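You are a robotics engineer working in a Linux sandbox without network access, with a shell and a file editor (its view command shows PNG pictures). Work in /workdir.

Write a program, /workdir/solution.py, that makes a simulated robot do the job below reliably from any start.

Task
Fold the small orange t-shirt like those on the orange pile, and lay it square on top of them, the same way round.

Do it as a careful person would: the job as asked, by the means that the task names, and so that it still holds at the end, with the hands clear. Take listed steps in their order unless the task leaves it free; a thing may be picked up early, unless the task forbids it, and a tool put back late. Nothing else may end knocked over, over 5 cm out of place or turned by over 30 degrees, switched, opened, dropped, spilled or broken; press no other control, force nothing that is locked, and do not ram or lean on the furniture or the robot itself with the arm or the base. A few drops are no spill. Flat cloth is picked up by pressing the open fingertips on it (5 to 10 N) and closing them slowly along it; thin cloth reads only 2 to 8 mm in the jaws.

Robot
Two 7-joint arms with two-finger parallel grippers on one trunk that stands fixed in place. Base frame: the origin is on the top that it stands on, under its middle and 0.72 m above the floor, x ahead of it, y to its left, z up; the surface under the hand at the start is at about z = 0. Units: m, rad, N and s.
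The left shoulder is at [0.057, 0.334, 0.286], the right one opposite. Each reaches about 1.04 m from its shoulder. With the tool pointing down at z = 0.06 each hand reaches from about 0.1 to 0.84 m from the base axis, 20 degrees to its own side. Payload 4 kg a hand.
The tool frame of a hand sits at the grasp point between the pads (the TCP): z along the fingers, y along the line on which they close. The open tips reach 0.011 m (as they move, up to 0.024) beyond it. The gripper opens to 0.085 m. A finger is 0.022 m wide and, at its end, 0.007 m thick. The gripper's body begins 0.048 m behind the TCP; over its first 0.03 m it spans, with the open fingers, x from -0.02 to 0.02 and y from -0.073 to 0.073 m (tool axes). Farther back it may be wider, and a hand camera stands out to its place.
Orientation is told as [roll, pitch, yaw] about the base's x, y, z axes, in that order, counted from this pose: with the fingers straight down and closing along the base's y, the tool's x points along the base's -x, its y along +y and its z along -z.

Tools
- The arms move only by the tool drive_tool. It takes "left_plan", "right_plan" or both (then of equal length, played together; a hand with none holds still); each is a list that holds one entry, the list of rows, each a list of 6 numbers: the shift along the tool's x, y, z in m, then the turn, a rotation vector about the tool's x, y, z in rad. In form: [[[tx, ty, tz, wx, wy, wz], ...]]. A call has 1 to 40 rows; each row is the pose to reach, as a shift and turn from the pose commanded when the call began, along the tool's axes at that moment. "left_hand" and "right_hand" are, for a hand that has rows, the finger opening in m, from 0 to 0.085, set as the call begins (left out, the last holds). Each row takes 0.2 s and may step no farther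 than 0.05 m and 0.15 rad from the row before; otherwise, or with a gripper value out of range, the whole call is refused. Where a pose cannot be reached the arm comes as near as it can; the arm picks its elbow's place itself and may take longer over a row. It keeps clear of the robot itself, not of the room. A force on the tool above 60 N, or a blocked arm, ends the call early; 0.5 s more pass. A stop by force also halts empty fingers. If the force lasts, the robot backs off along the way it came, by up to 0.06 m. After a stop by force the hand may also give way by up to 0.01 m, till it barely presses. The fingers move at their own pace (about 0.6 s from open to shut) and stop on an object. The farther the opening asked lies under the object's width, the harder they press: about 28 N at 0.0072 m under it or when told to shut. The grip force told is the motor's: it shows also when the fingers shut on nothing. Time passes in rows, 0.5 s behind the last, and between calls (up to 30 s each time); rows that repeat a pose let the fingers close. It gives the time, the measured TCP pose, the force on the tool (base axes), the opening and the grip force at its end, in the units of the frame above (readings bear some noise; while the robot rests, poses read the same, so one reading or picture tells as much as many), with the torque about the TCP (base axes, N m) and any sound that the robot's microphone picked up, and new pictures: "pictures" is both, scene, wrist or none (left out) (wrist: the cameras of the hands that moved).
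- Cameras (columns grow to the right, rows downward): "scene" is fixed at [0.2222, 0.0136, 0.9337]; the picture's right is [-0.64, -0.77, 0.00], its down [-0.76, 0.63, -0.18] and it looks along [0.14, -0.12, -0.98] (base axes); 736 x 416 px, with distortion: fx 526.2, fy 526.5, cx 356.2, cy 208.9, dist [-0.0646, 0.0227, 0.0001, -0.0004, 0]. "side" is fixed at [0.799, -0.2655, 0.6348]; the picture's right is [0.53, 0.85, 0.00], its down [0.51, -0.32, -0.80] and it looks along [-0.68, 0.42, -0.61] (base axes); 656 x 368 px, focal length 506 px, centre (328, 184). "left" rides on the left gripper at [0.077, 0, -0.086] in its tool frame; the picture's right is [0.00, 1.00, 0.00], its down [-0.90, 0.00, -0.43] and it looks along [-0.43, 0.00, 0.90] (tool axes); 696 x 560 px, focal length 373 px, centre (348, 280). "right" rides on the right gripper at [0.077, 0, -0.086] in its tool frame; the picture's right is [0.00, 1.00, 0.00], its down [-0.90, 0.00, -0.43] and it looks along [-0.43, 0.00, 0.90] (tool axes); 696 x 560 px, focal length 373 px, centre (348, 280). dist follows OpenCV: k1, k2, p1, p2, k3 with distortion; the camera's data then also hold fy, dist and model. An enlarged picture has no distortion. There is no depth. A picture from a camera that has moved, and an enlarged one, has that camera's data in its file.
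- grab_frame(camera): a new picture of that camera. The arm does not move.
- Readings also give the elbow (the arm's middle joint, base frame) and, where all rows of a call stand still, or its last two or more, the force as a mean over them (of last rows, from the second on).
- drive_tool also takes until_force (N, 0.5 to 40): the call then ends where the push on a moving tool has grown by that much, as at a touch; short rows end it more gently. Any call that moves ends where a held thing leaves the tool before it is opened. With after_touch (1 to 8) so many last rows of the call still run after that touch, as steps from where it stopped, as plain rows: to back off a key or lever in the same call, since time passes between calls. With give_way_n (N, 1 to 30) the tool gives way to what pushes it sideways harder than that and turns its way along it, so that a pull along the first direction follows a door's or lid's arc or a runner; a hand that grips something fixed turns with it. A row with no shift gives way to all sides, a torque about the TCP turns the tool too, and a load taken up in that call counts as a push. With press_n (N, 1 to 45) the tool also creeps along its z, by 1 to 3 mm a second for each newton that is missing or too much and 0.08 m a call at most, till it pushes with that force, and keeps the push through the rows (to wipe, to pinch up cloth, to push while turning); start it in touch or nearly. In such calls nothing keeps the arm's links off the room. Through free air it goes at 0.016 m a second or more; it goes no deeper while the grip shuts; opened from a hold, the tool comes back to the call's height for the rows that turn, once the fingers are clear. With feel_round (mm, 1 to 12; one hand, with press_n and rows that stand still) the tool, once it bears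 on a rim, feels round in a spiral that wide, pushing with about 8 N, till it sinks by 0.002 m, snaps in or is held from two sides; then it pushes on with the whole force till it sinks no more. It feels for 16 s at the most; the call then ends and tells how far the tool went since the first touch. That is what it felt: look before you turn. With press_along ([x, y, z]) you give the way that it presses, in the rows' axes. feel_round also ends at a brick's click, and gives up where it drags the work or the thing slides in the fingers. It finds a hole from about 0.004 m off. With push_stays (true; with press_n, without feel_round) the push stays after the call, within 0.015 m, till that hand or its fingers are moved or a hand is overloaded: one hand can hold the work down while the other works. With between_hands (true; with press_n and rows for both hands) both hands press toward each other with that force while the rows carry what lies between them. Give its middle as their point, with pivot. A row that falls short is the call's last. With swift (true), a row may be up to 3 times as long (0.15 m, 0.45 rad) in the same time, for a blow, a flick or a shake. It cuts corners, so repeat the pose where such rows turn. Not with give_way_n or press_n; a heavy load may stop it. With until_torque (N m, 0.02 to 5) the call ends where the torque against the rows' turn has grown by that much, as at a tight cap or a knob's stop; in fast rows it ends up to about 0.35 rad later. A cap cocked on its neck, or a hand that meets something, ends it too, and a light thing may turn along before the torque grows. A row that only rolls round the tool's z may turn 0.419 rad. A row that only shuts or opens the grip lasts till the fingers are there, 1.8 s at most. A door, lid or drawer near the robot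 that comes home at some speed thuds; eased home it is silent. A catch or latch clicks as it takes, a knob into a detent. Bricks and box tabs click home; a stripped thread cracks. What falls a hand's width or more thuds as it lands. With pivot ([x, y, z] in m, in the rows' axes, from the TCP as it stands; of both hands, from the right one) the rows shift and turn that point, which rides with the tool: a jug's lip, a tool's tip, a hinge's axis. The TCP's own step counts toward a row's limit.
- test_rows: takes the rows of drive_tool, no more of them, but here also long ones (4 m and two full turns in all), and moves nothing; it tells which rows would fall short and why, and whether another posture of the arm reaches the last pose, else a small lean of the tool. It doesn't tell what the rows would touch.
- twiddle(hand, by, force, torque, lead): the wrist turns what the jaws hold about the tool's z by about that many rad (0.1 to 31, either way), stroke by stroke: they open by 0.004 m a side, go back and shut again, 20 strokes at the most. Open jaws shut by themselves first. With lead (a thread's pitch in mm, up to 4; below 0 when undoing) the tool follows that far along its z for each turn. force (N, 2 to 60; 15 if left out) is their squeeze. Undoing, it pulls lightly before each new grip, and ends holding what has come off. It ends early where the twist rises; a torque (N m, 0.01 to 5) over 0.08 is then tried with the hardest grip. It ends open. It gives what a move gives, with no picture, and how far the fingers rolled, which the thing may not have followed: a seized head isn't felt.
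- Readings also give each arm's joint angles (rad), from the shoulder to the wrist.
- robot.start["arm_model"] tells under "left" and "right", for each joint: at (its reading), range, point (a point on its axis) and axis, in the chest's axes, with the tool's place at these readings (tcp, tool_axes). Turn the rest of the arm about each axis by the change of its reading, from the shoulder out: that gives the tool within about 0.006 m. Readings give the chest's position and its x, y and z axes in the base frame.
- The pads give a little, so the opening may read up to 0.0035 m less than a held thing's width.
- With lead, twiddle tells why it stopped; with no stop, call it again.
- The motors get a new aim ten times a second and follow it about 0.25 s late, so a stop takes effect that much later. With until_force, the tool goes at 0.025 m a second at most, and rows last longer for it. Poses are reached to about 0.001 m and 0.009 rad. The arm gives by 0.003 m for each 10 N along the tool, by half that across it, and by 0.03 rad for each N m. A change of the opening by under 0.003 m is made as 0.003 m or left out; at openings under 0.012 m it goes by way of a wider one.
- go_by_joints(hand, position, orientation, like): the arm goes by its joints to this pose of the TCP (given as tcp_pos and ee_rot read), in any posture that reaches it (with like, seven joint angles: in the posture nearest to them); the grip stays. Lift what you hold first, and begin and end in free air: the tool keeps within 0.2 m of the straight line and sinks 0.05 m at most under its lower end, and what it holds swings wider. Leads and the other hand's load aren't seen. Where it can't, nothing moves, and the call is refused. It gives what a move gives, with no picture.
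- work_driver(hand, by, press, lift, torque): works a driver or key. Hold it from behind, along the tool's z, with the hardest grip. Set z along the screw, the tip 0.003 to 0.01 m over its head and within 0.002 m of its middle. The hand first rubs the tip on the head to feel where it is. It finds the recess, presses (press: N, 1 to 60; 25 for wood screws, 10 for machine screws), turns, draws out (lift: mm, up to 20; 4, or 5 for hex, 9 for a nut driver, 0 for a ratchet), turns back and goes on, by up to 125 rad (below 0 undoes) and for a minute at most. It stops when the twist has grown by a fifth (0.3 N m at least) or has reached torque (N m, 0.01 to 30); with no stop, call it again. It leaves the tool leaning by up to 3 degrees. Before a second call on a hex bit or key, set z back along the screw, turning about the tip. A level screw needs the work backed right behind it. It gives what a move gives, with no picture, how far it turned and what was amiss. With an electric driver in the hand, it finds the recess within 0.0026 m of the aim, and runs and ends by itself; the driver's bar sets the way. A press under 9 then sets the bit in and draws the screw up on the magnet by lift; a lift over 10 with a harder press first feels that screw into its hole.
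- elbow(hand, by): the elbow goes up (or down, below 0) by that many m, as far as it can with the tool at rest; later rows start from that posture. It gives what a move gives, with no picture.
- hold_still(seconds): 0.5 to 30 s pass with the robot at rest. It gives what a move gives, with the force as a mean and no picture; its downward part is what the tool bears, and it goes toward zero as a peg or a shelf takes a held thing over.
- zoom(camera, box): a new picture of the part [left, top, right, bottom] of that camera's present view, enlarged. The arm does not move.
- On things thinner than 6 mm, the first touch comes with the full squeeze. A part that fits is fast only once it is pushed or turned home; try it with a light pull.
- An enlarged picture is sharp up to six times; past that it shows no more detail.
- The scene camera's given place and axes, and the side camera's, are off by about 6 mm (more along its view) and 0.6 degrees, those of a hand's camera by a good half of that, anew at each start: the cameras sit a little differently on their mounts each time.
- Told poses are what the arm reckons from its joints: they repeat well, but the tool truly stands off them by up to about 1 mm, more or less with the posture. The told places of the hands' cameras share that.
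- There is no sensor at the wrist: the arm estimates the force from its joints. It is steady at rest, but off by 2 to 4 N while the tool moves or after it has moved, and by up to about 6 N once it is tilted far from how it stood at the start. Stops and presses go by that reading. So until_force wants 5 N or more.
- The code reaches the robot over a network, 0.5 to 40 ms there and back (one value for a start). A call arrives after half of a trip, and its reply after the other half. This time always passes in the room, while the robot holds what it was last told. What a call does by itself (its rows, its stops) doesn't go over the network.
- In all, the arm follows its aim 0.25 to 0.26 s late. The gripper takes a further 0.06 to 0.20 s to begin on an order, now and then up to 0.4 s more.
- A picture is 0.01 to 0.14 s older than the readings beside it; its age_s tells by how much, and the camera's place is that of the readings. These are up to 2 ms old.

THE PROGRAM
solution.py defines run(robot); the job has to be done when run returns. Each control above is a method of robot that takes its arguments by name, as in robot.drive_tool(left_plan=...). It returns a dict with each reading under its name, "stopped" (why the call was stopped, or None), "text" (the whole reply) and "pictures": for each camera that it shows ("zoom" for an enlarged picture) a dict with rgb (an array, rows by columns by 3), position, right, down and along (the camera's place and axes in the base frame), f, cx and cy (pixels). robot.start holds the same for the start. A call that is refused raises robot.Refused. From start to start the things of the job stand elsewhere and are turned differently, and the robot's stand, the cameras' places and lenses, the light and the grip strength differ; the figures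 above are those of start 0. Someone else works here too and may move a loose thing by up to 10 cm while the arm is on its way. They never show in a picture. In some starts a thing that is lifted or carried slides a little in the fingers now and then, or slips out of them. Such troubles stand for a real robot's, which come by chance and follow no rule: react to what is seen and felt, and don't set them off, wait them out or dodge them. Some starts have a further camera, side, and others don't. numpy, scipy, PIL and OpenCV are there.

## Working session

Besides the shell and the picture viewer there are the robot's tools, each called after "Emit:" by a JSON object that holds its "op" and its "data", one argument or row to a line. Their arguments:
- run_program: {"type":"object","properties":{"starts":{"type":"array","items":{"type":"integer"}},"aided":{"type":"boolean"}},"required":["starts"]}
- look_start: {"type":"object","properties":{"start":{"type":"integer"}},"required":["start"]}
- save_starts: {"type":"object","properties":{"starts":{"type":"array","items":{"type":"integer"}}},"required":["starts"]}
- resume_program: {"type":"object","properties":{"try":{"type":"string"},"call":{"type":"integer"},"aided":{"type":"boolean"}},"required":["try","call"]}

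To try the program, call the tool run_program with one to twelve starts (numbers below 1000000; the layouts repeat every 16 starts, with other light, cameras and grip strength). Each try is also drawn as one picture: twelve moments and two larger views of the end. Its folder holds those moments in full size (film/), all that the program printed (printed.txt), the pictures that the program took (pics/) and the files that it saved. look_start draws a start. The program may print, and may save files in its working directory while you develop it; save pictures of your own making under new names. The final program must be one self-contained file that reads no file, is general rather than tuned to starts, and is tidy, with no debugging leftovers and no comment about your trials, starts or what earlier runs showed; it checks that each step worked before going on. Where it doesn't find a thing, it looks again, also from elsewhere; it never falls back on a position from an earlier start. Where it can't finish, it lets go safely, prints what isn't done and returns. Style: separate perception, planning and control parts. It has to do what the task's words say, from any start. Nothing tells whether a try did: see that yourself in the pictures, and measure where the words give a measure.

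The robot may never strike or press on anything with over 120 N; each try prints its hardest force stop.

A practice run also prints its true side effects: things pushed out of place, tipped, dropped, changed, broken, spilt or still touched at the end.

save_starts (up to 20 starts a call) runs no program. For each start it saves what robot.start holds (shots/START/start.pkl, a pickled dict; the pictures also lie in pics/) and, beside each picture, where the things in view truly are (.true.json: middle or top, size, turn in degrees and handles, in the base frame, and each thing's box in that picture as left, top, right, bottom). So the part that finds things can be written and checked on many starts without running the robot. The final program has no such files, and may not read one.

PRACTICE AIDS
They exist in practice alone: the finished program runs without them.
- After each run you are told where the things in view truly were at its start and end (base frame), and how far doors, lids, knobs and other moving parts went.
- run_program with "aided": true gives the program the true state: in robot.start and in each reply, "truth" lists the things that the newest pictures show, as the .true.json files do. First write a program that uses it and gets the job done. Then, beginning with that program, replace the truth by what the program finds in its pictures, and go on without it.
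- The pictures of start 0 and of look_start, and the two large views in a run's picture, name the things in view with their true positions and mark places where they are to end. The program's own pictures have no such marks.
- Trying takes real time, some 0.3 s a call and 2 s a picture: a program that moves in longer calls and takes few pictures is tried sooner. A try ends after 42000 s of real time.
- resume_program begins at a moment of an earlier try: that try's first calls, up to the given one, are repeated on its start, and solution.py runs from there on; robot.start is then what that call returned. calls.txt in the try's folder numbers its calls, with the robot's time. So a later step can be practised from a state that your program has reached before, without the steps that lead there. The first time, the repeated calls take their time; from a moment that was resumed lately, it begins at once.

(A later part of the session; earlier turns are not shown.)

```bash
cd /workdir/dev; cat s3_arm.py
```

```text
# =========================================================================== planning: the arms

HAND_BALLS = (((0, 0, -0.24), 0.05), ((0, 0, -0.17), 0.05), ((0, 0, -0.11), 0.048), ((0, 0.035, -0.06), 0.032),
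              ((0, -0.035, -0.06), 0.032), ((0, 0, 0), 0.022), ((0.077, 0, -0.095), 0.035),
              ((0.06, 0.025, -0.16), 0.035), ((0.06, -0.025, -0.16), 0.035))
POST_BALLS = [((0, 0, 0.02), 0.055), ((0.035, 0, 0.075), 0.045), ((-0.03, 0, 0.075), 0.05)] + [
    ((-0.25 * z, 0, z), 0.035) for z in np.arange(0.12, 0.9, 0.05)]


class Arm:
    """Kinematics of one arm, for many postures at once."""

    def __init__(self, start, hand):
        model = start["arm_model"][hand]
        chest, axes = np.array(start["chest position"]), np.array(start["chest axes"])
        self.zero, self.limits = np.array(model["at"]), np.array(model["range"])
        self.points = np.array(model["point"]) @ axes + chest
        self.axes = np.array([unit(a) for a in np.array(model["axis"]) @ axes])
        self.tcp = np.array(model["tcp"]) @ axes + chest
        self.tool = (np.array(model["tool_axes"]) @ axes).T
        self.cross = np.array([np.cross(np.eye(3), a) for a in self.axes])
        self.shoulder = self.points[1]
        self.side = np.sign(self.shoulder[1])

    def forward(self, q):
        """TCP, tool axes, joint points and joint axes."""
        turn, shift = np.broadcast_to(np.eye(3), (len(q), 3, 3)), np.zeros((len(q), 3))
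        points, axes = [], []
        for i in range(7):
            point = turn @ self.points[i] + shift
            points.append(point)
            axes.append(turn @ self.axes[i])
            d = (q[:, i] - self.zero[i])[:, None, None]
            turn = turn @ (np.eye(3) + np.sin(d) * self.cross[i] + (1 - np.cos(d)) * (self.cross[i] @ self.cross[i]))
            shift = point - turn @ self.points[i]
        return turn @ self.tcp + shift, turn @ self.tool, np.stack(points, 1), np.stack(axes, 1)

    def solve(self, q, tcp, tool, rounds):
        """Least joint steps toward a pose, within the limits; gives the postures and their misses."""
        low, high = self.limits[:, 0] + 0.02, self.limits[:, 1] - 0.02
        for k in range(rounds + 1):
            place, now, points, axes = self.forward(q)
            error = np.hstack([tcp - place, Rotation.from_matrix(tool @ now.transpose(0, 2, 1)).as_rotvec()])
            miss = norm(error[:, :3]) + 0.2 * norm(error[:, 3:])
            if k == rounds:
                return q, miss
            jacobian = np.concatenate([np.cross(axes, place[:, None] - points), axes], 2)
            for _ in range(2):
                square = jacobian.transpose(0, 2, 1) @ jacobian + 1e-4 * np.eye(6)
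                step = (jacobian @ np.linalg.solve(square, error[..., None]))[..., 0]
                stuck = ((q <= low) & (step < 0)) | ((q >= high) & (step > 0))
                if not stuck.any():
                    break
                jacobian = jacobian * ~stuck[..., None]
            step /= np.maximum(1, np.abs(step).max(1, keepdims=True) / 0.6)
            q = np.clip(q + step, low, high)

    def postures(self, way):
        """Different elbow-up postures that reach a pose."""
        tcp, tool = tool_poses([way])
        bearing = -self.side * angle_of(tcp[0] - self.shoulder)
        seeds = np.array([[bearing + 1.2 * swing, 0.5, swing, 1.7, -0.4 * swing, 1.1, roll]
                          for swing in (-1.7, -1.2, -0.8, -0.4, 0.0, 0.5, 1.0) for roll in (-2.2, 0.0, 2.2)])
        seeds[:, 0] = wrap(seeds[:, 0])
        q, miss = self.solve(np.clip(seeds, *self.limits.T), tcp, tool, 16)
        q = q[miss < 0.002]
        return q[np.unique(np.round(q / 0.3), axis=0, return_index=True)[1]]

    def follow(self, q, rows):
        """Postures along the rows (posture, row, joint) and a cost that grows near the limits."""
        track, worst = [], np.zeros(len(q))
        for tcp, tool in zip(*tool_poses(rows)):
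            new, miss = self.solve(q, tcp, tool, 2)
            worst = np.maximum(worst, miss + 0.02 * excess(np.abs(new - q).max(1), 0.45))
            track.append(new)
            q = new
        track = np.stack(track, 1)
        room = np.minimum(track - self.limits[:, 0], self.limits[:, 1] - track).min(1)
        return track, 13 * (excess(0.3, room) ** 2).sum(1) + 1000 * excess(worst, 0.002)

    def leans(self, tip, leans):
        """A rough cost of reaching a point with each of these leans, and points along the arm (lean, point, 3)."""
        upper, fore = norm(self.points[3] - self.shoulder), norm(self.points[5] - self.points[3])
        angle = norm(leans)[:, None]
        fingers = np.hstack([leans * np.sinc(angle / np.pi), -np.cos(angle)])
        wrist = tip - (norm(self.tcp - self.points[5]) + TIP) * fingers
        reach = norm(wrist - self.shoulder)[:, None]
        out = (wrist - self.shoulder) / reach
        up = [0.0, 0.0, 1.0] - out[:, 2:] * out
        along = np.minimum(upper, (upper ** 2 + reach ** 2 - fore ** 2) / (2 * reach))
        elbow = self.shoulder + along * out + np.sqrt(excess(upper ** 2, along ** 2)) * up / norm(up)[:, None]
        bend = np.arccos(np.clip(((wrist - elbow) * fingers).sum(1) / norm(wrist - elbow), -1, 1))
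        strain = (excess(reach[:, 0], 0.69) + excess(0.275, reach[:, 0]) + 0.3 * excess(bend, 1.75)
                  + excess(0.08, norm((wrist - self.shoulder)[:, :2])))
        points = [tip - 0.12 * fingers, tip - 0.22 * fingers] + [wrist + s * (elbow - wrist) for s in (0, 0.3, 0.6, 1)]
        return 60 * strain + 2 * angle[:, 0] + 2 * angle[:, 0] ** 2, np.stack(points, 1)

    def body(self, q):
        """Balls that cover the arm and its hand: centres (..., ball, 3) and radii."""
        tcp, tool, points, _ = self.forward(q.reshape(-1, 7))
        shoulder, elbow, wrist = points[:, 1], points[:, 3], points[:, 5]
        balls = [(shoulder + s * (elbow - shoulder), 0.055) for s in (0.3, 0.55, 0.8, 1.0)]
        balls += [(elbow + s * (wrist - elbow), 0.052) for s in (0.25, 0.5, 0.75, 1.0)]
        balls += [(tcp + tool @ np.array(offset), radius) for offset, radius in HAND_BALLS]
        centres = np.stack([b[0] for b in balls], 1)
        return centres.reshape(q.shape[:-1] + centres.shape[1:]), np.array([b[1] for b in balls])


HOVER = 0.15         # the height from which a hand comes down on cloth
OPEN = 0.085
EASY, TIGHT = 10.0, 16.0
# How cloth is pinched at an edge: the opening, how far inside the edge its middle lies, the tilt that brings the outer
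# finger down beside a thick edge, and the least that the jaws must then hold.
Grip = namedtuple("Grip", "bite inset tilt least sweep")
THIN = Grip(0.032, 0.008, 0.0, 0.001, 0)
THING_HEIGHT = 0.05  # how high the other things on the table are taken to be
LOW_BALLS = np.array([(0, 0.024, 0, 0.016), (0, -0.024, 0, 0.016), (0, 0.035, -0.06, 0.028), (0, -0.035, -0.06, 0.028),
                      (0.077, 0, -0.095, 0.03)])
LEANS = disc(1.05, 0.06)
GAZE = unit([-0.19, 0.0, 0.98])      # the middle of what a hand's camera sees past the fingers, in tool axes
EYE, EYE_AXES = np.array([0.077, 0.0, -0.086]), np.array([[0.0, 1.0, 0.0], [-0.9, 0.0, -0.43], [-0.43, 0.0, 0.9]])


def least_gap(centres, radii, other_centres, other_radii):
    """The least gap between two sets of balls at each moment."""
    return (norm(centres[..., :, None, :] - other_centres[..., None, :, :])
            - radii[:, None] - other_radii).min((-1, -2))


def crowding(gap):
    return (excess(0.025, gap) / 0.012) ** 2


# Routes by hand from a pinch to a release, with their cost and, if any, a function for the cost of later steps.
Candidate = namedtuple("Candidate", "cost routes sequel", defaults=[None])


class Plan:
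    """Routes for the hands, and the postures in which to begin them. Each route runs: clear of the other hand,
    over the spot, pinch, ..., release, up, clear of the other hand."""

    def __init__(self, cost, routes, postures):
        self.cost, self.postures, self.grip, self.inward = cost, postures, THIN, np.zeros(2)
        self.approach, self.over, self.pinch, self.release = (
            {hand: route[k] for hand, route in routes.items()} for k in (0, 1, 2, -3))
        self.carry = {hand: route[3:-2] for hand, route in routes.items()}
        self.retreat = {hand: route[-2:] for hand, route in routes.items()}


class Planner:
    """Finds postures and leans with which the arms can follow routes and keep clear of the robot."""

    def __init__(self, start, table):
        self.table = table
        self.limit = EASY            # the highest cost of a plan that is still carried out
        self.arms = {hand: Arm(start, hand) for hand in HANDS}
        fixed = POST_BALLS + [(at_height(arm.shoulder, z), 0.055) for arm in self.arms.values()
                              for z in (0.03, 0.09, 0.15, 0.21, 0.27)]
        self.fixed = np.array([ball[0] for ball in fixed], float), np.array([ball[1] for ball in fixed])
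        self.post = tuple(part[:len(POST_BALLS)] for part in self.fixed)

    def balls(self, joints, openings):
        """Balls that cover all of the robot that can get into a picture."""
        parts = [self.fixed]
        for hand, arm in self.arms.items():
            centres, radii = arm.body(joints[hand])
            tcp, tool = arm.forward(joints[hand][None])[:2]
            fingers = np.array([(0, side * (openings[hand] / 2 + out), z, radius) for side in (-1, 1) for out, z, radius
                                in ((0.004, 0.008, 0.016), (0.006, -0.006, 0.017), (0.008, -0.022, 0.02))])
            solid = radii > 0.025
            parts += [(centres[solid], radii[solid]), (tcp[0] + fingers[:, :3] @ tool[0].T, fingers[:, 3])]
        return np.vstack([part[0] for part in parts]), np.concatenate([part[1] for part in parts])

    def beside_robot(self, points):
        """How far points of the table lie from the robot's fixed parts."""
        low = self.fixed[0][:, 2] < 0.3
        return (norm(points[..., None, :2] - self.fixed[0][low, :2]) - self.fixed[1][low]).min(-1)

    def strain(self, hand, points):
        """A rough cost of pinching cloth at these points."""
        away = norm(points - self.arms[hand].shoulder[:2])
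        return ((excess(0.26, away) / 0.05) ** 2 + (excess(away, 0.68) / 0.07) ** 2
                + (excess(0.135, norm(points - [0.03, 0.0])) / 0.02) ** 2 + (excess(0.0, points[..., 0]) / 0.05) ** 2)

    def pair_strain(self, left, right):
        crossed = excess(right[..., 1] - left[..., 1], 0) / (0.3 * norm(left - right))
        return self.strain("left", left) + self.strain("right", right) + crossed ** 2

    def posture_cost(self, hand, track):
        """Cost of the arm's nearness to the robot's fixed parts and to the table, and its balls."""
        centres, radii = self.arms[hand].body(track)
        gap = least_gap(centres[..., 2:, :], radii[2:], *self.fixed).min(1)
        low = excess(0.45, centres[..., 3, 2].min(1)) + excess(0.18, centres[..., 7, 2].min(1))
        return crowding(gap) + 10 * low, centres, radii

    def clutter(self, rows):
        """Cost of the hand's nearness to other things and to the table's edge, where it is down at the table."""
        rows = [way for way in rows if way.tip[2] < 0.028]
        if not rows:
            return 0.0
        tcp, tool = tool_poses(rows)
        centres = tcp[:, None] + LOW_BALLS[:, :3] @ tool.transpose(0, 2, 1)
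        gap = np.maximum(centres[..., 2] - THING_HEIGHT, self.table.clearance(centres[..., :2])) - LOW_BALLS[:, 3]
        room = self.table.room(np.array([way.tip[:2] for way in rows]))
        return (excess(0.005, gap.min()) / 0.004) ** 2 + (excess(0.022, room.min()) / 0.004) ** 2

    def options(self, hand, rows, now):
        """The best few ways to follow rows, with the hand either way round: (cost, flip, posture, balls)."""
        arm, found = self.arms[hand], []
        for flip in (0.0, np.pi):
            flipped = [way.but(yaw=way.yaw + flip) for way in rows]
            clutter = self.clutter(flipped)
            postures = arm.postures(flipped[0]) if clutter < self.limit else []
            if len(postures):
                track, cost = arm.follow(postures, flipped)
                extra, centres, radii = self.posture_cost(hand, track[:, ::2])
                cost += extra + clutter + 0.05 * np.abs(postures - now).max(1)
                found += [(cost[i], flip, postures[i], (centres[i], radii)) for i in np.argsort(cost)[:6]]
        return [option for option in found if option[0] < self.limit]

    def leaning(self, ways, pinching=False, margin=0.015):
        """Poses for one or both hands with the least leans that bring them into reach and keep the arms apart.
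        For a pinch, both fingers stay level."""
        shortlists = []
        for hand, way in ways.items():
            leans = np.outer(np.arange(-10, 11) * 0.06, heading(way.yaw)) if pinching else LEANS
            cost, points = self.arms[hand].leans(way.tip, leans)
            few = np.argsort(cost)[:70]
            cost = cost[few] + crowding(least_gap(points[few], np.full(6, 0.05), *self.post))
            shortlists.append((leans[few], cost, points[few]))
        if len(ways) == 1 or norm(ways["left"].tip - ways["right"].tip) > 0.45:
            picks = [np.argmin(cost) for _, cost, _ in shortlists]
        else:
            (_, cost_a, points_a), (_, cost_b, points_b) = shortlists
            gap = least_gap(points_a[:, None], np.full(6, 0.055), points_b[None], np.full(6, 0.055))
            picks = np.unravel_index(np.argmin(cost_a[:, None] + cost_b + crowding(gap - margin)), gap.shape)
        return {hand: way.but(lean=leans[pick] + pinching * way.lean)
                for (hand, way), (leans, _, _), pick in zip(ways.items(), shortlists, picks)}

    def rising(self, ways):
        """The poses over the hands' places: straight above them, and from there clear of each other."""
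        above = {hand: way.but(z=HOVER + excess(way.tip[2], 0.03)) for hand, way in ways.items()}
        if len(ways) == 1:
            return [above, above]
        apart = {hand: (way.tip - ways[OTHER[hand]].tip)[:2] for hand, way in ways.items()}
        return [above, self.leaning({hand: way.but(xy=way.tip[:2] + unit(apart[hand]) * excess(0.28, norm(apart[hand])) / 2)
                                     for hand, way in above.items()})]

    def plan(self, routes, joints, margin=0.015):
        """The plan for these routes, or None. If the arms crowd each other, they are leant farther apart."""
        stations = [self.leaning(dict(zip(routes, ways)), k == 0, margin) for k, ways in enumerate(zip(*routes.values()))]
        stations = self.rising(stations[0])[::-1] + stations + self.rising(stations[-1])
        leant = {hand: [station[hand] for station in stations] for hand in routes}
        rows, choices = in_rows({hand: route[:1] + route for hand, route in leant.items()}), []
        tips = [np.array([way.tip for way in ways]) for ways in rows.values()]
        snag = (excess(0.035, self.beside_robot(np.linspace(tips[0], tips[-1], 7)).min()) / 0.025) ** 2
        for hand in HANDS:
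            if hand in rows:
                choices.append(self.options(hand, rows[hand], joints[hand]))
            else:
                posture = self.parked(hand, joints)[1]
                choices.append([(0.0, 0.0, posture, self.arms[hand].body(posture))])
            if not choices[-1]:
                return None
        cost, pair = min(((a[0] + b[0] + crowding(least_gap(*a[3], *b[3]).min()), (a, b))
                          for a, b in itertools.product(*choices)), key=lambda choice: choice[0])
        chosen = dict(zip(HANDS, pair))
        cost += snag + sum(2 * norm(route[2].lean) for route in leant.values())
        turned = {hand: [way.but(yaw=way.yaw + chosen[hand][1]) for way in route] for hand, route in leant.items()}
        plans = [Plan(cost, turned, {hand: chosen[hand][2] for hand in HANDS})] * int(cost < self.limit)
        if len(routes) == 2 and margin < 0.05 and 4 < crowding(least_gap(*pair[0][3], *pair[1][3]).min()) < 30:
            plans += filter(None, [self.plan(routes, joints, margin + 0.04)])
        return min(plans, key=lambda plan: plan.cost, default=None)

    def best(self, candidates, joints):
        """The best plan among candidates, or None."""
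        best, found = None, 0
        for candidate in sorted(candidates, key=lambda candidate: candidate.cost)[:50]:
            if best and (candidate.cost + 0.4 > best.cost or found > 9):
                break
            plan = self.plan(candidate.routes, joints)
            if plan:
                found += 1
                plan.cost += candidate.cost
                if candidate.sequel and (best is None or plan.cost < best.cost):
                    plan.cost += candidate.sequel()
                best = plan if best is None or plan.cost < best.cost else best
        return best

    def nearest(self, hand, way, now):
        """The best posture for one pose: (cost, posture)."""
        arm = self.arms[hand]
        postures = arm.postures(way)
        if not len(postures):
            return np.inf, now
        cost = (arm.follow(postures, [way])[1] + self.posture_cost(hand, postures[:, None])[0]
                + 0.1 * np.abs(postures - now).max(1) + 0.02 * np.abs(postures - now).sum(1))
        return cost.min(), postures[np.argmin(cost)]

    def parked(self, hand, joints):
        """A pose out of the other hand's way, and its posture."""
        arm = self.arms[hand]
        spot = arm.shoulder[:2] + [0.29, 0.12 * arm.side]
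        tcp, tool = arm.forward(joints[hand][None])[:2]
        now = Way.of_tool(tcp[0], tool[0])
        if norm(now.tip - at_height(spot, 0.28)) < 0.03:
            return now, joints[hand]
        ways = [Way(spot, 0.28, now.yaw + turn) for turn in (0.0, -1.2, 1.2)]
        costs, postures = zip(*[self.nearest(hand, way, joints[hand]) for way in ways])
        return ways[np.argmin(costs)], postures[np.argmin(costs)]

    def viewpoint(self, wanted, height, joints, not_from=()):
        """The hand that can best look at these points of the table, and goals (pose, posture) for both hands."""
        spot, found = (wanted.min(0) + wanted.max(0)) / 2, []
        rest = {hand: self.parked(hand, joints) for hand in HANDS}
        for hand, yaw in itertools.product(HANDS, np.arange(8) * np.pi / 4):
            way = Way(spot, height, yaw)
            for _ in range(8):
                way = self.leaning({hand: way})[hand]
                (tcp,), (tool,) = tool_poses([way])
                eye, gaze = tcp + tool @ EYE, tool @ GAZE
                miss = spot - (eye - gaze * eye[2] / min(gaze[2], -0.3))[:2]
                way = way.but(xy=way.tip[:2] + 0.5 * miss)
            cost, posture = self.nearest(hand, way, joints[hand])
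            goals = {**rest, hand: (way, posture)}
            postures = {name: goal[1] for name, goal in goals.items()}
            rays = at_height(wanted, 0.0) - eye
            x, y, z = EYE_AXES @ tool.T @ rays.T
            lost = (np.abs(x) > 0.88 * z) | (y < -0.72 * z) | (y > 0.7 * z) | behind_balls(
                eye, rays / norm(rays)[:, None], *self.balls(postures, dict.fromkeys(HANDS, OPEN)))
            gap = least_gap(*self.arms["left"].body(postures["left"]), *self.arms["right"].body(postures["right"]))
            cost += 15 * lost.mean() + 4 * (norm(eye[:2] - spot) / eye[2]) ** 2 + crowding(gap)
            found.append((cost + sum(20 * excess(0.15, norm(eye - used)) for used in not_from), hand, goals))
        return min(found, key=lambda choice: choice[0])[1:]

    def sequence(self, goals, joints):
        """Moves (hand, pose, posture) that bring both arms to their goals and keep them clear of each other."""
        aside = {hand: self.parked(hand, joints) for hand in HANDS}
        found = []
        for parked in ((), HANDS[:1], HANDS[1:], HANDS, HANDS[::-1]):
            for order in (HANDS, HANDS[::-1]):
                moves = [(hand, *aside[hand]) for hand in parked] + [(hand, *goals[hand]) for hand in order]
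                now, gap = dict(joints), 0.02
                for hand, _, posture in moves:
                    track = now[hand] + np.linspace(0, 1, 20)[2:, None] * (posture - now[hand])
                    other = self.arms[OTHER[hand]].body(now[OTHER[hand]])
                    gap = min(gap, least_gap(*self.arms[hand].body(track), *other).min())
                    now[hand] = posture
                found.append((0.003 * len(parked) - gap, moves))
        return min(found, key=lambda choice: choice[0])[1]
```

```bash
cd /workdir/dev; cat s4_plan.py
```

```text
# =========================================================================== planning: laying the shirt out

BODY = np.vstack([RIM[::5], [p for p in disc(0.35, 0.04) + [0, LENGTH / 2] if FLAT.distance(p) < -0.015]])
# The way down on which hanging cloth stays taut: the way still to go and the height, as shares of its length,
# and the share of the drag still to come.
DESCENT = ((1.0, 1.04, 1.0), (0.83, 0.94, 0.88), (0.65, 0.81, 0.7), (0.42, 0.63, 0.42), (0.13, 0.31, 0.18),
           (0.02, 0.09, 0.06), (0.0, 0.0, 0.0))
SHOULDERS = np.array([[-0.14, 0.052], [0.14, 0.052]])
LET_GO = 0.012       # the fingertips' height over the cloth's bed when they open


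class Hold:
    """Where to pinch the shirt, and the room that it takes when laid from there. `ends` and `cover` are given in
    the frame of the lay, whose y runs from the hands to the cloth's tail. `pattern` is that frame on the pattern,
    where that is known; `final` tells that the shirt should come to lie flat on its face; `outward` is the direction
    of the corner that a single hand takes; `seat` is the height at which the spots lie."""

    def __init__(self, kind, spots, span, cover, drop, drag, pattern=None, final=False, outward=None, seat=0.0):
        self.kind, self.spots, self.cover, self.drop, self.drag = kind, np.array(spots), cover, drop, drag
        self.pattern, self.final, self.outward, self.seat = pattern, final, outward, seat
        self.ends = np.array([[-span / 2, 0], [span / 2, 0]])[:len(spots)]

    @classmethod
    def by_pattern(cls, kind, spots, points, final):
        if left_of(points[1] - points[0]) @ (FLAT.middle - points[0]) < 0:
            spots, points = spots[::-1], points[::-1]
        frame = Frame(points.mean(0), angle_of(points[1] - points[0]))
        cover, span = frame.local(BODY), max(norm(spots[1] - spots[0]), norm(points[1] - points[0]))
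        return cls(kind, spots, span, cover, cover[:, 1].max(), 0.05, frame, final)

    @classmethod
    def by_tip(cls, spot, outward, seat=0.0):
        return cls("tip", [spot], 0.0, trapezium(0.1, 0.26, 0.47), 0.5, 0.15, outward=outward, seat=seat)

    @classmethod
    def by_ends(cls, spots):
        span = norm(spots[1] - spots[0])
        drop = np.interp(span, (0.34, 0.46), (0.42, 0.33))
        return cls("ends", spots, span, trapezium(span + 0.06, 0.25, drop - 0.02), drop, 0.12)


def trapezium(near_width, far_width, length):
    return np.array([(across * np.interp(y, (0, length), (near_width, far_width)), y)
                     for across in np.linspace(-0.5, 0.5, 9) for y in np.linspace(-0.03, length, 11)])


def final_hold(kind, part, face_up):
    """The hold from which the shirt is laid on its face."""
    return Hold.by_pattern(kind, part.spots, part.points * (MIRROR if face_up else 1), True)


def passing_holds(kind, part):
    """Holds from which the shirt is laid either side up, to be taken by its shoulders next."""
    return [Hold.by_pattern(kind, part.spots, part.points * side, False) for side in (1, MIRROR)]


def blind_holds(shape, last_ends, hangs):
    """Holds at corners of a shirt whose lie is not understood, best first. It is hung by one corner and laid, which
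    brings another corner to its far end; once both ends are true corners, it is taken by the two. `hangs` tells how
    often in a row it has hung by one corner."""
    tips = [(point - 0.014 * outward, outward, sharp) for point, outward, sharp in shape.tips()]
    held = lambda spot: any(norm(spot - end) < 0.06 for end in last_ends)
    found = []
    for spot, outward, sharp in tips:
        far = norm(spot - (last_ends[0] if hangs else shape.middle))
        found.append((sharp + 0.7 * far - 0.2 * held(spot), [Hold.by_tip(spot, outward)]))
    least_span, least_sharp = (0.43, 0.66) if hangs == 1 else (0.35, 0.62)
    for (a, _, sharp_a), (b, _, sharp_b) in itertools.combinations(tips if hangs else [], 2):
        if norm(a - b) > least_span and min(sharp_a, sharp_b) > least_sharp:
            found.append((sharp_a + sharp_b + 1.5 * norm(a - b), [Hold.by_ends([a, b]), Hold.by_ends([b, a])]))
    return [holds for _, holds in sorted(found, key=lambda choice: -choice[0])]


def taut_descent(drop, drag):
    """The way down for cloth that hangs this far: (way still to go, height over its bed)."""
    return [(way * drop + pull * drag, height * drop) for way, height, pull in DESCENT]


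def carry_routes(hands, spots, ends, tail, descent, middle, lines=None, seat=0.0, bed=0.0, lean=(0.0, 0.0)):
    """Routes that lift cloth by these spots till it hangs free, and lay it down with the hands ending at `ends`
    and the cloth behind them in the direction `tail`. `lines` are a single hand's yaw before and after."""
    order = np.array([1 if hand == "left" else -1 for hand in hands]) * (len(hands) - 1)
    if lines is None:
        lines = [wrap(angle_of(order @ pair) - np.pi / 2) + np.pi / 2 for pair in (spots, ends)]
    spans = norm(spots[0] - spots[-1]), norm(ends[0] - ends[-1])
    start, end, drop = spots.mean(0), ends.mean(0), descent[0][1]
    lifted, hung = start + 0.7 * (middle - start), end + tail * descent[0][0]
    stations = [(start, seat, 0.0), (start + 0.25 * (middle - start), seat + 0.35 * drop, 0.0), (lifted, seat + drop, 0.0)]
    count = max(2, int(np.ceil(abs(lines[1] - lines[0]) / 0.5)))
    stations += [(lifted + share * (hung - lifted), drop + max(seat, bed) + 0.04, share)
                 for share in np.arange(1, count + 1) / count]
    stations += [(end + tail * way, bed + LET_GO + height, 1.0) for way, height in descent]
    routes = {hand: [] for hand in hands}
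    for centre, z, share in stations:
        line, span = np.interp(share, (0, 1), lines), np.interp(share, (0, 1), spans)
        for hand, side in zip(hands, order):
            routes[hand].append(Way(centre + side * span / 2 * heading(line), z, line, lean))
    return routes


def free_origins(table):
    origins = MAP[::10, ::10].reshape(-1, 2)
    return origins[table.room(origins) > 0.015].astype(float)


def cramped(table, points):
    """A rough cost of pinching so near to the table's edge or to other things."""
    return (excess(0.035, table.room(points)) ** 2 + excess(0.055, table.clearance(points)) ** 2) / 0.014 ** 2


def overlap(table, points):
    """A rough cost of cloth coming to lie at these points."""
    return np.clip(1 - table.room(points) / 0.03, 0, 2.5) ** 2


def blocked(planner, points):
    """A rough cost of the robot standing where cloth should lie."""
    return (excess(0.005, planner.beside_robot(points).min(0)) / 0.012) ** 2


def shoulder_cost(planner, spots, joints):
    """What it would cost to lift the shirt by these spots, with the hands either way round."""
    plans = [planner.plan({hand: route[:2] for hand, route in carry_routes(
        hands, spots, spots, np.zeros(2), taut_descent(0.38, 0.0), spots.mean(0)).items()}, joints)
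        for hands in itertools.permutations(HANDS)]
    return sum(0.4 * plan.cost if plan else 5.0 for plan in plans) + 10 * (not any(plans))


def lay_candidates(hold, middle, planner, joints, sites):
    """Places on the table for the shirt, with the routes that lay it there. A final lay goes to one of the sites."""
    table, far = planner.table, hold.cover[hold.cover[:, 1] > 0.8 * hold.drop]
    if hold.final:
        places = [(site.frame.angle + hold.pattern.angle, site.frame.place([hold.pattern.origin]), site.cost) for site in sites]
    else:
        places = [(angle, free_origins(table), 0.0) for angle in np.arange(24) * np.pi / 12]
    found = []
    for angle, origins, cost in places:
        turn = Frame((0, 0), angle)
        placed = lambda points: origins + turn.place(points)[:, None]
        ends, hung = placed(hold.ends), placed(hold.ends + [0, hold.drop + hold.drag])
        cost = cost + 0.02 * overlap(table, placed(far + [0, hold.drag])).sum(0)
        cost += (cramped(table, ends) + 0.5 * excess(0.12, table.room(ends))).sum(0)
        if not hold.final:
            cost += 0.1 * overlap(table, placed(hold.cover)).sum(0) + blocked(planner, placed(hold.cover))
        if hold.pattern is None:
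            reach = np.minimum(*[planner.strain(hand, placed(far[::3])) for hand in HANDS])
            cost += np.minimum(6, reach + 0.3 * cramped(table, placed(far[::3]))).mean(0)
        elif not hold.final:
            shoulders = placed(hold.pattern.local(SHOULDERS))
            cost += (cramped(table, shoulders).sum(0) + 0.3 * overlap(table, placed(hold.pattern.local(COLLAR_RIM[::8]))).sum(0)
                     + sum(np.minimum(5, planner.pair_strain(*pair)) for pair in (shoulders, shoulders[::-1])))
        for hands in itertools.permutations(HANDS, len(hold.spots)):
            if len(hands) == 1:
                total = cost + sum(weight * planner.strain(hands[0], points[0])
                                   for weight, points in ((1, hold.spots), (1, ends), (0.5, hung)))
                lines = [(angle_of(hold.outward), angle_of(hold.outward) + wrap(angle + spin - angle_of(hold.outward)))
                         for spin in (np.pi / 2, np.pi)]
            else:
                left, right = hands.index("left"), hands.index("right")
                total = cost + sum(weight * planner.pair_strain(points[left], points[right])
                                   for weight, points in ((1, hold.spots), (1, ends), (0.5, hung)))
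                lines = [None]
            i, sequel = np.argmin(total), None
            if hold.pattern is not None and not hold.final:
                sequel = partial(shoulder_cost, planner, shoulders[:, i], joints)
            for line in lines:
                routes = carry_routes(hands, hold.spots, ends[:, i], turn.axes[1], taut_descent(hold.drop, hold.drag),
                                      middle, line, hold.seat)
                spin = routes[hands[0]][-1].yaw - routes[hands[0]][0].yaw
                found.append(Candidate(total[i] + 0.1 * (len(hands) * spin) ** 2, routes, sequel))
    return found


# =========================================================================== planning: folding

SLEEVE, SIDE_HEM = np.array([0.225, 0.103]), np.array([HALF_WIDTH - 0.008, LENGTH - 0.016])
SIDES = np.array([[-1.0, 0.0], [1.0, 0.0]])
# The way over a fold on which the cloth stays taut without being dragged: the distance before the crease and the
# height, as shares of the flap's length.
ARC = ((0.85, 0.22), (0.6, 0.5), (0.15, 0.75), (-0.2, 0.7), (-0.6, 0.36), (-0.88, 0.08), (-1.0, 0.0))
CREEP = 0.027        # how much of a flap's length the pinch and the crease take up
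LAY_CREEP = 0.012    # how much farther than the fingers the pinched cloth comes to lie
HEM_MARGIN = 0.018   # how far from its sides the strip is taken by the hem

Site = namedtuple("Site", "cost frame")


class Folder:
    """Plans the folds that give the shirt the size of those on the pile, and the move onto it."""
    HEM_GRIP = THIN
    PACKET_GRIP = Grip(0.04, 0.013, 0.1, 0.0036, 0)
    PACKET_MARGIN = 0.04

    def __init__(self, planner, pile, joints):
        self.planner, self.pile, self.joints = planner, pile, joints
        self.crease, self.length = pile.box.width / 2 + 0.002, pile.box.length + 0.005

    def fold(self, spots, landings, bed, grip=THIN):
        """Takes edges up at these spots and over to where they are to land."""
        routes = []
        for spot, landing in zip(spots, landings):
            half, yaw = (spot - landing) / 2, angle_of(spot - landing) + np.pi / 2
            routes.append([Way(spot, 0.0, yaw, -grip.tilt * unit(half))] + [
                Way(landing + half * (1 + way), (bed + LET_GO) * min(1, 1.5 - way) + height * norm(half), yaw, step=0.035)
                for way, height in ARC])
        plan = self.planner.best([Candidate(0.1 * sum(map(self.planner.strain, hands, spots)), dict(zip(hands, routes)))
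                                  for hands in itertools.permutations(HANDS)], self.joints)
        if plan:
            plan.grip = grip
        return plan

    def side(self, frame, points, creases):
        """Folds the side with these points in, along a line that passes them this far from the shirt's middle.
        A sleeve that lies rumpled is longer than it looks."""
        reach = np.abs(points[:, 0])
        reach[0] = np.interp(reach[0], (0.0, 0.155, 0.18, 0.24), (0.0, 0.155, 0.21, 0.24))
        landings = np.column_stack([np.sign(points[:, 0]) * (2 * creases - reach + CREEP), points[:, 1]])
        return self.fold(frame.place(points), frame.place(landings), 0.003)

    def side_of(self, shape, frame, side, first_crease=None):
        """Folds a side in by its sleeve and its hem corner; the second one at an even distance from the first."""
        points = np.array([sleeve_end(shape, frame, side) - [0.011 * side, 0],
                           frame.local(corner_spot(shape, frame, SIDE_HEM * [side, 1])[0])])
        off = 0.0 if first_crease is None else np.polyval(first_crease, points[:, 1]) - self.crease
        return self.side(frame, points, self.crease - np.clip(0.7 * off, -0.008, 0.008))

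    def hem(self, frame, points):
        """Folds the strip's lower half up by these points of its hem."""
        spots = points - [0, self.HEM_GRIP.inset]
        landings = spots * [1, -1] + [0, 2 * self.length + CREEP]
        return self.fold(frame.place(spots), frame.place(landings), 0.008, self.HEM_GRIP)

    def transfer(self, frame, length, points, seat=0.0):
        """Takes the packet by these points of its fold and lays it on the pile, turned face up."""
        box, grip = self.pile.box, self.PACKET_GRIP
        spots = points - [0, grip.inset]
        depth = grip.inset + grip.sweep * grip.bite / 2
        ends = box.frame.place(points * (1 if seat else MIRROR) + [0, (box.length - length) / 2 - depth - LAY_CREEP])
        plan = self.planner.best([Candidate(0.0, carry_routes(
            hands, frame.place(spots), ends, -box.frame.axes[1], taut_descent(length - depth - 0.007, 0.06),
            frame.place([0, length / 2]), seat=seat, bed=self.pile.top + 0.011, lean=-grip.tilt * frame.axes[1]))
            for hands in itertools.permutations(HANDS)], self.joints)
        if plan:
            plan.grip, plan.inward = grip, -frame.axes[1]
        return plan

    def cost(self, frame):
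        """What the folds and the move to the pile would cost the arms, for a shirt lying flat in this frame."""
        steps = [partial(self.side, frame, np.array([SLEEVE, SIDE_HEM]) * side, self.crease) for side in (1, MIRROR)]
        steps += [partial(self.hem, frame, SIDES * (self.crease - HEM_MARGIN) + [0, LENGTH]),
                  partial(self.transfer, frame, self.length, SIDES * (self.crease - self.PACKET_MARGIN) + [0, self.length])]
        cost = 0.0
        for step in steps[::-1]:
            plan = step()
            if plan is None:
                return np.inf
            cost += plan.cost
        return cost

    def sites(self):
        """The best places at which to lay the shirt flat for folding."""
        table, strain, origins = self.planner.table, self.planner.pair_strain, free_origins(self.planner.table)
        pairs = [np.array([SLEEVE, SIDE_HEM]) * side for side in (1, MIRROR)]
        pairs += [SIDES * (self.crease - HEM_MARGIN) + [0, y] for y in (LENGTH, 2 * self.length + CREEP - LENGTH)]
        weights, rough = np.where(np.abs(BODY[:, 0]) > HALF_WIDTH + 0.02, 0.05, 0.12), []
        for angle in np.arange(24) * np.pi / 12:
            placed = lambda points: origins + Frame((0, 0), angle).place(points)[:, None]
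            room = weights @ overlap(table, placed(BODY)) + 0.5 * cramped(table, placed(np.vstack(pairs))).sum(0)
            room += blocked(self.planner, placed(np.clip(RIM[::3], -0.2, [0.2, LENGTH])))
            cost = room + 0.4 * sum(np.minimum(strain(a, b), strain(b, a)) for a, b in map(placed, pairs))
            cost += 2 * np.cos(angle) ** 2 + 3 * excess(np.cos(angle - self.pile.box.frame.angle), 0.3)
            for _ in range(4):
                i = np.argmin(cost)
                rough.append((cost[i], room[i], Frame(origins[i], angle)))
                cost = np.where(norm(origins - origins[i]) < 0.04, np.inf, cost)
        found = []
        for cost, room, frame in sorted(rough, key=lambda place: place[0])[:60]:
            if len(found) > 11 or (len(found) > 3 and cost > min(site.cost for site in found) + 3):
                break
            found += [site for site in [Site(room + self.cost(frame), frame)] if np.isfinite(site.cost)]
        return found
```

```bash
cd /workdir/dev; cat s5_act.py
```

```text
# =========================================================================== control

class Hands:
    """Moves the arms, takes the pictures and feels whether cloth is held."""

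    def __init__(self, robot, planner):
        self.robot, self.planner, self.reading = robot, planner, robot.start
        self.at = {hand: self.measured(hand) for hand in HANDS}

    def measured(self, hand):
        axes = Rotation.from_euler("xyz", self.reading[hand + "_ee_rot"]).as_matrix() @ TOOL_DOWN
        return Way.of_tool(np.array(self.reading[hand + "_tcp_pos"]), axes)

    @property
    def joints(self):
        return {hand: np.array(self.reading[hand + "_joint angles"]) for hand in HANDS}

    def holds(self, hands, least=THIN.least):
        return all(least < self.reading[hand + "_width"] < 0.025 for hand in hands)

    def view(self, camera):
        balls = self.planner.balls(self.joints, {hand: self.reading[hand + "_width"] for hand in HANDS})
        return View(self.reading["pictures"][camera], *balls)

    def play(self, rows, opening=None, **options):
        """Plays rows for one or both hands, and tells how many of them were reached."""
        count = len(next(iter(rows.values())))
        for first in range(0, count, 40):
            call = dict(options)
            for hand, ways in rows.items():
                tcp, axes = tool_poses([self.at[hand]] + ways[first:first + 40])
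                turns = Rotation.from_matrix(axes[0].T @ axes[1:]).as_rotvec()
                call[hand + "_plan"] = [np.hstack([(tcp[1:] - tcp[0]) @ axes[0], turns]).tolist()]
                if opening is not None:
                    call[hand + "_hand"] = opening
            self.reading = self.robot.drive_tool(**call)
            now = {hand: self.measured(hand) for hand in rows}
            misses = np.max([[norm(way.tip - now[hand].tip) + 0.15 * abs(wrap(way.yaw - now[hand].yaw))
                              + 0.15 * norm(way.lean - now[hand].lean) for way in ways[first:first + 40]]
                             for hand, ways in rows.items()], 0)
            arrived = not self.reading["stopped"] and misses[-1] < 0.022
            reached = first + (len(misses) - 1 if arrived else int(np.argmin(misses)))
            for hand, ways in rows.items():
                goal = ways[reached]
                self.at[hand] = goal if arrived else now[hand].but(yaw=goal.yaw + wrap(now[hand].yaw - goal.yaw))
            if not arrived:
                return reached
        return count

    def drive(self, routes, opening=None, **options):
        rows = in_rows({hand: [self.at[hand]] + list(route) for hand, route in routes.items()})
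        return self.play(rows, opening, **options) == len(next(iter(rows.values())))

    def jump(self, hand, way, posture):
        """Goes by the joints; where that is refused, by way of the pose at the side."""
        if np.abs(posture - self.joints[hand]).max() < 0.02:
            return
        for stops in ([(way, posture)], [self.planner.parked(hand, self.joints), (way, posture)]):
            try:
                for stop, like in stops:
                    (tcp,), (axes,) = tool_poses([stop])
                    self.reading = self.robot.go_by_joints(
                        hand=hand, position=tcp.tolist(), like=like.tolist(),
                        orientation=Rotation.from_matrix(axes @ TOOL_DOWN).as_euler("xyz").tolist())
                    self.at[hand] = self.measured(hand)
                    if self.reading["stopped"] or norm(self.at[hand].tip - stop.tip) > 0.01:
                        raise Setback(f"the {hand} arm was stopped on its way")
                    self.at[hand] = stop
                return
            except self.robot.Refused:
                continue
        raise Setback(f"the {hand} arm found no way")

    def travel(self, goals):
        for move in self.planner.sequence(goals, self.joints):
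            self.jump(*move)

    def look(self, wanted, height, not_from=()):
        """Looks at points of the table with the camera of one hand; gives that hand and its view."""
        hand, goals = self.planner.viewpoint(wanted, height, self.joints, not_from)
        self.travel(goals)
        self.drive({hand: [self.at[hand]]}, OPEN, pictures="wrist")
        return hand, self.view(hand)

    def look_beside(self, hand):
        """A second view from a little to the side, with the camera turned as before."""
        here, arm = self.at[hand], self.planner.arms[hand]
        ways = [here.but(xy=here.tip[:2] + side * 0.13 * left_of(heading(here.yaw))) for side in (-1, 1)]
        cost = lambda way: arm.follow(self.joints[hand][None], in_rows({hand: [here, way]})[hand])[1][0]
        self.drive({hand: [min(ways, key=lambda way: cost(way) + self.planner.strain(hand, way.tip[:2]))]})
        self.drive({hand: [self.at[hand]]}, pictures="wrist")
        return self.view(hand)

    def hover(self, plan):
        """Brings the hands over the spots that they are to pinch; gives their views."""
        self.travel({hand: (plan.approach[hand], plan.postures[hand]) if hand in plan.approach
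                     else self.planner.parked(hand, self.joints) for hand in HANDS})
        for hand, way in plan.over.items():
            self.at[hand] = self.at[hand].but(yaw=way.yaw + wrap(self.at[hand].yaw - way.yaw))
        if not self.drive({hand: [way] for hand, way in plan.over.items()}, plan.grip.bite, pictures="wrist"):
            raise Setback("the hands did not get over the cloth")
        return {hand: self.view(hand) for hand in plan.over}

    def pinch(self, spots, grip, inward):
        """Presses the open fingertips on the cloth and closes them along it."""
        bite = grip.bite
        depth = {hand: way.tip[2] + 0.001 + 0.009 * np.sin(norm(way.lean)) for hand, way in spots.items()}
        pressed = lambda hand: spots[hand].but(z=depth[hand] - fingertip_drop(bite), step=0.012)
        if not self.drive({hand: [way.but(z=way.tip[2] + 0.05), way.but(z=way.tip[2] + 0.02), pressed(hand)]
                           for hand, way in spots.items()}):
            raise Setback("the fingers did not get down to the cloth")
        for _ in range(4):
            light = [hand for hand in spots if self.reading[hand + "_wrist_force"][2] < 3.0]
            if light:
                depth.update({hand: depth[hand] - 0.002 for hand in light})
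                self.drive({hand: [pressed(hand)] for hand in light})
        for opening in list(np.linspace(bite, 0, 5)[1:3]) * grip.sweep + [0.0]:
            self.drive({hand: [way.but(xy=way.tip[:2] + grip.sweep * inward * (bite - opening) / 2,
                                       z=depth[hand] - fingertip_drop(opening))] * (1 if opening else 2)
                        for hand, way in spots.items()}, opening)
        if not self.holds(spots, grip.least):
            raise Setback("the pinch caught too little cloth")

    def carry(self, routes):
        """Follows the routes with the cloth, and feels for it where it hangs and at the end. After a slip or a stop
        high up, it is brought back down the same way."""
        rows = in_rows({hand: [self.at[hand]] + route for hand, route in routes.items()})
        heights = np.array([way.tip[2] for way in next(iter(rows.values()))])
        hung = np.flatnonzero(heights > heights.max() - 1e-6)[-1] + 1
        done = 0
        for stop in [hung, len(heights)] if heights.max() > 0.22 else [len(heights)]:
            done += self.play({hand: ways[done:stop] for hand, ways in rows.items()})
            if done < stop or not self.holds(routes):
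                trouble = "the arms did not get through" if self.holds(routes) else "the cloth slipped from the fingers"
                if done > 1 and heights[done - 1] > heights[-1] + 0.06:
                    self.drive({hand: ways[done - 1::-1] for hand, ways in rows.items()})
                raise Setback(trouble)

    def let_go(self, hands):
        """Opens the fingers a little and lifts them clear, from wherever they are."""
        for _ in range(3):
            if self.drive({hand: [self.at[hand]] * 2 + [self.at[hand].but(z=max(self.at[hand].tip[2], HOVER))]
                           for hand in hands}, THIN.bite):
                return

    def carry_out(self, plan):
        try:
            self.pinch(plan.pinch, plan.grip, plan.inward)
            self.carry(plan.carry)
        except (Setback, self.robot.Refused):
            self.let_go(plan.pinch)
            raise
        if not self.drive({hand: [self.at[hand]] * 2 + ways for hand, ways in plan.retreat.items()}, THIN.bite):
            self.let_go(plan.pinch)


LAY_OUT, FOLD_SIDE, FOLD_HEM, TRANSFER = "lay it out", "fold a side in", "fold the hem up", "lay it on the pile"


class Job:
    """Looks, picks the next step from what is seen, and has the hands take it."""
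    STEPS = 40
    SEARCH = [(0.35, 0.0), (0.35, 0.4), (0.35, -0.4), (0.6, 0.2), (0.6, -0.2), (0.12, 0.18), (0.12, -0.18),
              (0.1, 0.6), (0.1, -0.6)]

    def __init__(self, robot):
        self.table = TableTop()
        self.planner = Planner(robot.start, self.table)
        self.hands = Hands(robot, self.planner)
        self.pile = None
        self.sites = []              # the places at which the shirt can be folded
        self.angle = None            # how the shirt is turned, from the first fold on
        self.side_folds = 0          # how many side folds have been made since it lay flat
        self.misses = 0              # how often in a row the hands have failed to take a step
        self.expected = None         # points that the shirt is expected to cover
        self.last_ends = []          # where the hands last let go
        self.holds = []              # the kinds of hold by which it has been laid out
        self.refused = 0             # how often it lay flat, but not well enough to be folded
        self.on_pile = []            # spots at which to take it off the pile, if it lies there badly
        self.doubted = False         # whether the last step was given up on a closer look
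        self.leads = []
        for camera in sorted(robot.start["pictures"], key=lambda name: (name in HANDS, name == "scene")):
            labels = from_above([self.hands.view(camera)], 0.02)
            self.table.update(labels)
            self.leads += [patch for patch in patches_on(labels) if norm(patch.shape.middle) < 0.85]

    # ----------------------------------------------------------------------- looking

    def spots_to_search(self, liking):
        spots = []
        for spot in [patch.shape.middle for patch in sorted(self.leads, key=liking)] + list(np.array(self.SEARCH)):
            if all(norm(spot - other) > 0.1 for other in spots):
                spots.append(spot)
        return spots

    def measure_pile(self, spot):
        hand, view = self.hands.look(spot + disc(0.17, 0.04), 0.3)
        return Pile([view, self.hands.look_beside(hand)], spot)

    def find_pile(self):
        spots = self.spots_to_search(lambda patch: (patch.print_at is None, -patch.shape.area))
        spots = ([self.pile.box.middle] if self.pile else []) + spots
        for _ in range(len(spots) + 3):
            if not spots:
                break
            try:
                pile = self.measure_pile(spots.pop(0))
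            except Setback:
                continue
            if pile.top < 0.018:         # a single shirt
                continue
            if pile.seen.whole and pile.box:
                if self.pile and norm(pile.box.middle - self.pile.box.middle) > 0.03:
                    self.sites = []
                self.pile = pile
                return
            spots.insert(0 if not pile.seen.whole else len(spots), pile.seen.shape.middle)
        raise Setback("the pile was not found")

    def survey(self, wanted):
        """The shirt as seen from above, with more looks while a part of it is out of sight; or None."""
        views, patch = [], None
        while len(views) < 3 and (not views or (patch and not patch.whole)):
            height = np.clip(0.9 * np.ptp(wanted, axis=0).max(), 0.32, 0.46)
            views.insert(0, self.hands.look(wanted, height, [view.position for view in views])[1])
            if np.mean(views[0].labels_at(self.pile.box.inside[None], self.pile.top) == TABLE) > 0.05:
                self.find_pile()
            labels = from_above(views, pile=self.pile)
            patch = next((patch for patch in patches_on(labels) if patch.shape.area > 0.012), None)
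            if patch and not patch.whole:
                wanted = (patch.cut[::4, None] + disc(0.06, 0.04)).reshape(-1, 2)
                if len(views) == 1:
                    wanted = np.vstack([wanted[::3], evenly(patch.shape.outline, 0.02)])
        if self.angle is None:
            self.table.update(labels, patch)
        return patch

    def find_shirt(self):
        spots = [spot for spot in self.spots_to_search(lambda patch: -patch.shape.area)
                 if self.pile.box.beyond(spot) > 0.02]
        for wanted in [self.expected] * (self.expected is not None) + [spot + disc(0.26, 0.05) for spot in spots]:
            patch = self.survey(wanted)
            if patch:
                self.expected = patch.shape.middle + disc(0.26, 0.05)
                return patch
        self.on_pile = [self.pile.box.middle]
        raise Setback("the shirt was not found on the table")

    def still_there(self, plan, patch, views):
        """Whether the hovering hands see the cloth where the survey saw it."""
        steps = np.arange(-0.06, 0.06, 0.003)
        for hand, view in views.items():
            points = plan.pinch[hand].tip[:2] + np.stack(np.meshgrid(steps, steps), -1)
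            labels, inside = view.labels_at(points, 0.004), patch.shape.distance(points)
            missing, extra = (labels == TABLE) & (inside < -0.012), (labels == CLOTH) & (inside > 0.016)
            if np.mean(missing | (extra & (self.pile.box.beyond(points) > 0.03))) > 0.06:
                return False
        return True

    def lies_on_pile(self):
        """Whether the shirt lies square on the pile, with its print over the one below."""
        box, after = self.pile.box, self.measure_pile(self.pile.box.middle)
        shift = self.shift = box.frame.local(after.print_at) - box.frame.local(self.pile.print_at)
        overhang = box.beyond(after.seen.shape.outline).max()
        print(f"on the pile: print {1000 * norm(shift):.0f} mm from the one below, overhang {1000 * overhang:.0f} mm")
        return np.abs(shift).max() < 0.025 and overhang < 0.03

    # ----------------------------------------------------------------------- deciding

    @property
    def folder(self):
        return Folder(self.planner, self.pile, self.hands.joints)

    def next_fold(self, patch):
        """The step that follows the folds made so far, or no plan if the shirt does not lie as they should leave it."""
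        shape, folder = patch.shape, self.folder
        box = Box(shape, self.angle)
        if patch.print_at is not None or self.misses > 4:
            return None, None
        if box.filled > 0.8 and abs(box.width - 2 * folder.crease) < 0.025 and box.sticks_out < 0.025:
            self.angle = box.frame.angle
            if abs(box.length - LENGTH) < 0.04:
                return FOLD_HEM, folder.hem(box.frame, end_points(shape, box, HEM_MARGIN))
            if abs(box.length - folder.length) < 0.025:
                self.find_pile()
                self.packet = box
                plans = (self.folder.transfer(box.frame, box.length, end_points(shape, box, margin))
                         for margin in (folder.PACKET_MARGIN, 0.03, 0.02))
                return TRANSFER, next(filter(None, plans), None)
        for side in (1, -1):
            frame, crease = half_folded(shape, self.angle, side, folder.crease) or (None, None)
            if frame and self.side_folds < 3:
                self.angle = frame.angle
                return FOLD_SIDE, folder.side_of(shape, frame, -side, crease)
        return None, None

    def first_fold(self, patch, parts):
        """The fold of one side if the shirt lies flat on its face where it can be folded, else None.
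        Each time that it is laid out anew for a small fault, a little more is let pass."""
        frame, misfit = body_frame(patch.shape, parts)
        if misfit > 0.025 or patch.print_at is not None:
            return None
        lenience, folder = min(self.refused, 3), self.folder
        plans = [folder.side_of(patch.shape, frame, side) for side in (1, -1)]
        if misfit > 0.013 + 0.004 * lenience or not all(plans) or self.misses > 3 \
                or folder.cost(frame) > min([site.cost for site in self.sites], default=0) + 12 + 6 * lenience:
            self.refused += 1
            return None
        self.angle, self.refused, self.side_folds = frame.angle, 0, 0
        return max(plans, key=lambda plan: plan.cost)

    def in_a_row(self, kind):
        return len(list(itertools.takewhile(kind.__eq__, reversed(self.holds))))

    def lay_plan(self, choices, middle):
        """The plan for the first of these choices of holds that the arms can carry out."""
        for holds in choices:
            if holds[0].final and not self.sites:
                self.sites = self.folder.sites()
            plan = self.planner.best([candidate for hold in holds for candidate in lay_candidates(
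                hold, middle, self.planner, self.hands.joints, self.sites)], self.hands.joints)
            if plan:
                self.holds.append(holds[0].kind)
                return plan
        raise Setback("no hold on the shirt is within reach")

    def next_lay(self, patch, collar, hem):
        """The best way to lift the shirt and lay it out again. The shoulders leave the sleeves smoothest, but a flat
        shirt is turned over by its hem, since its collar would flop back."""
        area, face_up, known = patch.shape.area, patch.print_at is not None, []
        if collar.score > np.interp(area, (0.055, 0.065, 0.088, 0.1), (1.0, 0.85, 0.5, 0.34)):
            known.append((collar.score + 0.4 - 0.3 * self.in_a_row("collar") - 0.7 * (face_up and area > 0.115), "collar", collar))
        if hem.score > np.interp(area, (0.06, 0.09), (0.8, 0.58)):
            known.append((hem.score - 0.2 * self.in_a_row("hem"), "hem", hem))
        known = sorted((choice for choice in known if choice[0] > 0.2), key=lambda choice: -choice[0])
        if all(kind in ("collar", "hem") for kind in ([None] * 7 + self.holds)[-7:]):
            known = []
        choices = [[final_hold(kind, part, face_up)] for _, kind, part in known]
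        choices += [passing_holds(kind, part) for _, kind, part in known]
        return self.lay_plan(choices + blind_holds(patch.shape, self.last_ends, self.in_a_row("tip"))[:6], patch.shape.middle)

    def next_step(self, patch):
        if self.angle is not None:
            self.planner.limit = TIGHT
            name, plan = self.next_fold(patch)
            if plan:
                return name, plan
            self.angle, self.holds = None, []
        self.planner.limit = EASY
        parts = find_collar(patch.shape), find_hem(patch.shape)
        plan = self.first_fold(patch, parts)
        return (FOLD_SIDE, plan) if plan else (LAY_OUT, self.next_lay(patch, *parts))

    # ----------------------------------------------------------------------- doing

    def carry_out(self, name, plan):
        """Takes the planned step, and notes where the shirt should lie after it."""
        if self.misses > 1:
            plan.grip = plan.grip._replace(least=THIN.least)
        self.misses += 1
        self.hands.carry_out(plan)
        self.misses = 0
        self.last_ends = [way.tip[:2] for way in plan.release.values()]
        self.side_folds += name == FOLD_SIDE
        start, end = (np.mean([way.tip[:2] for way in ways.values()], 0) for ways in (plan.pinch, plan.release))
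        if name == LAY_OUT:
            hung = np.mean([route[-len(DESCENT)].tip[:2] for route in plan.carry.values()], 0)
            self.expected = end + 0.36 * (hung - end) + disc(0.28, 0.05)
        elif name == FOLD_HEM:
            self.expected = end + 0.17 * (start - end) + disc(0.17, 0.04)

    def take_off_pile(self):
        print("take it off the pile")
        spot, self.angle, self.holds = self.on_pile.pop(0), None, []
        plan = self.lay_plan([[Hold.by_tip(spot, axis, self.pile.top + 0.006)] for axis in self.pile.box.frame.axes],
                             self.pile.box.middle)
        self.hands.hover(plan)
        self.carry_out(LAY_OUT, plan)
        self.on_pile = []

    def step(self):
        """Takes one step; tells whether the job is done."""
        if self.pile is None:
            self.find_pile()
        if self.on_pile:
            self.take_off_pile()
            return False
        patch = self.find_shirt()
        name, plan = self.next_step(patch)
        print(name)
        views = self.hands.hover(plan)
        self.doubted = not self.doubted and not self.still_there(plan, patch, views)
        if self.doubted:
            raise Setback("the shirt has been moved")
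        self.carry_out(name, plan)
        if name != TRANSFER:
            return False
        self.on_pile = [0.75 * end + 0.25 * self.pile.box.middle for end in self.last_ends] + [self.pile.box.middle]
        return self.lies_on_pile()

    def run(self):
        for _ in range(self.STEPS):
            try:
                if self.step():
                    return True
            except (Setback, self.hands.robot.Refused) as trouble:
                print("setback:", trouble)
        return False


def run(robot):
    job = Job(robot)
    if not job.run():
        print("not done: the shirt does not lie folded on the pile")
```

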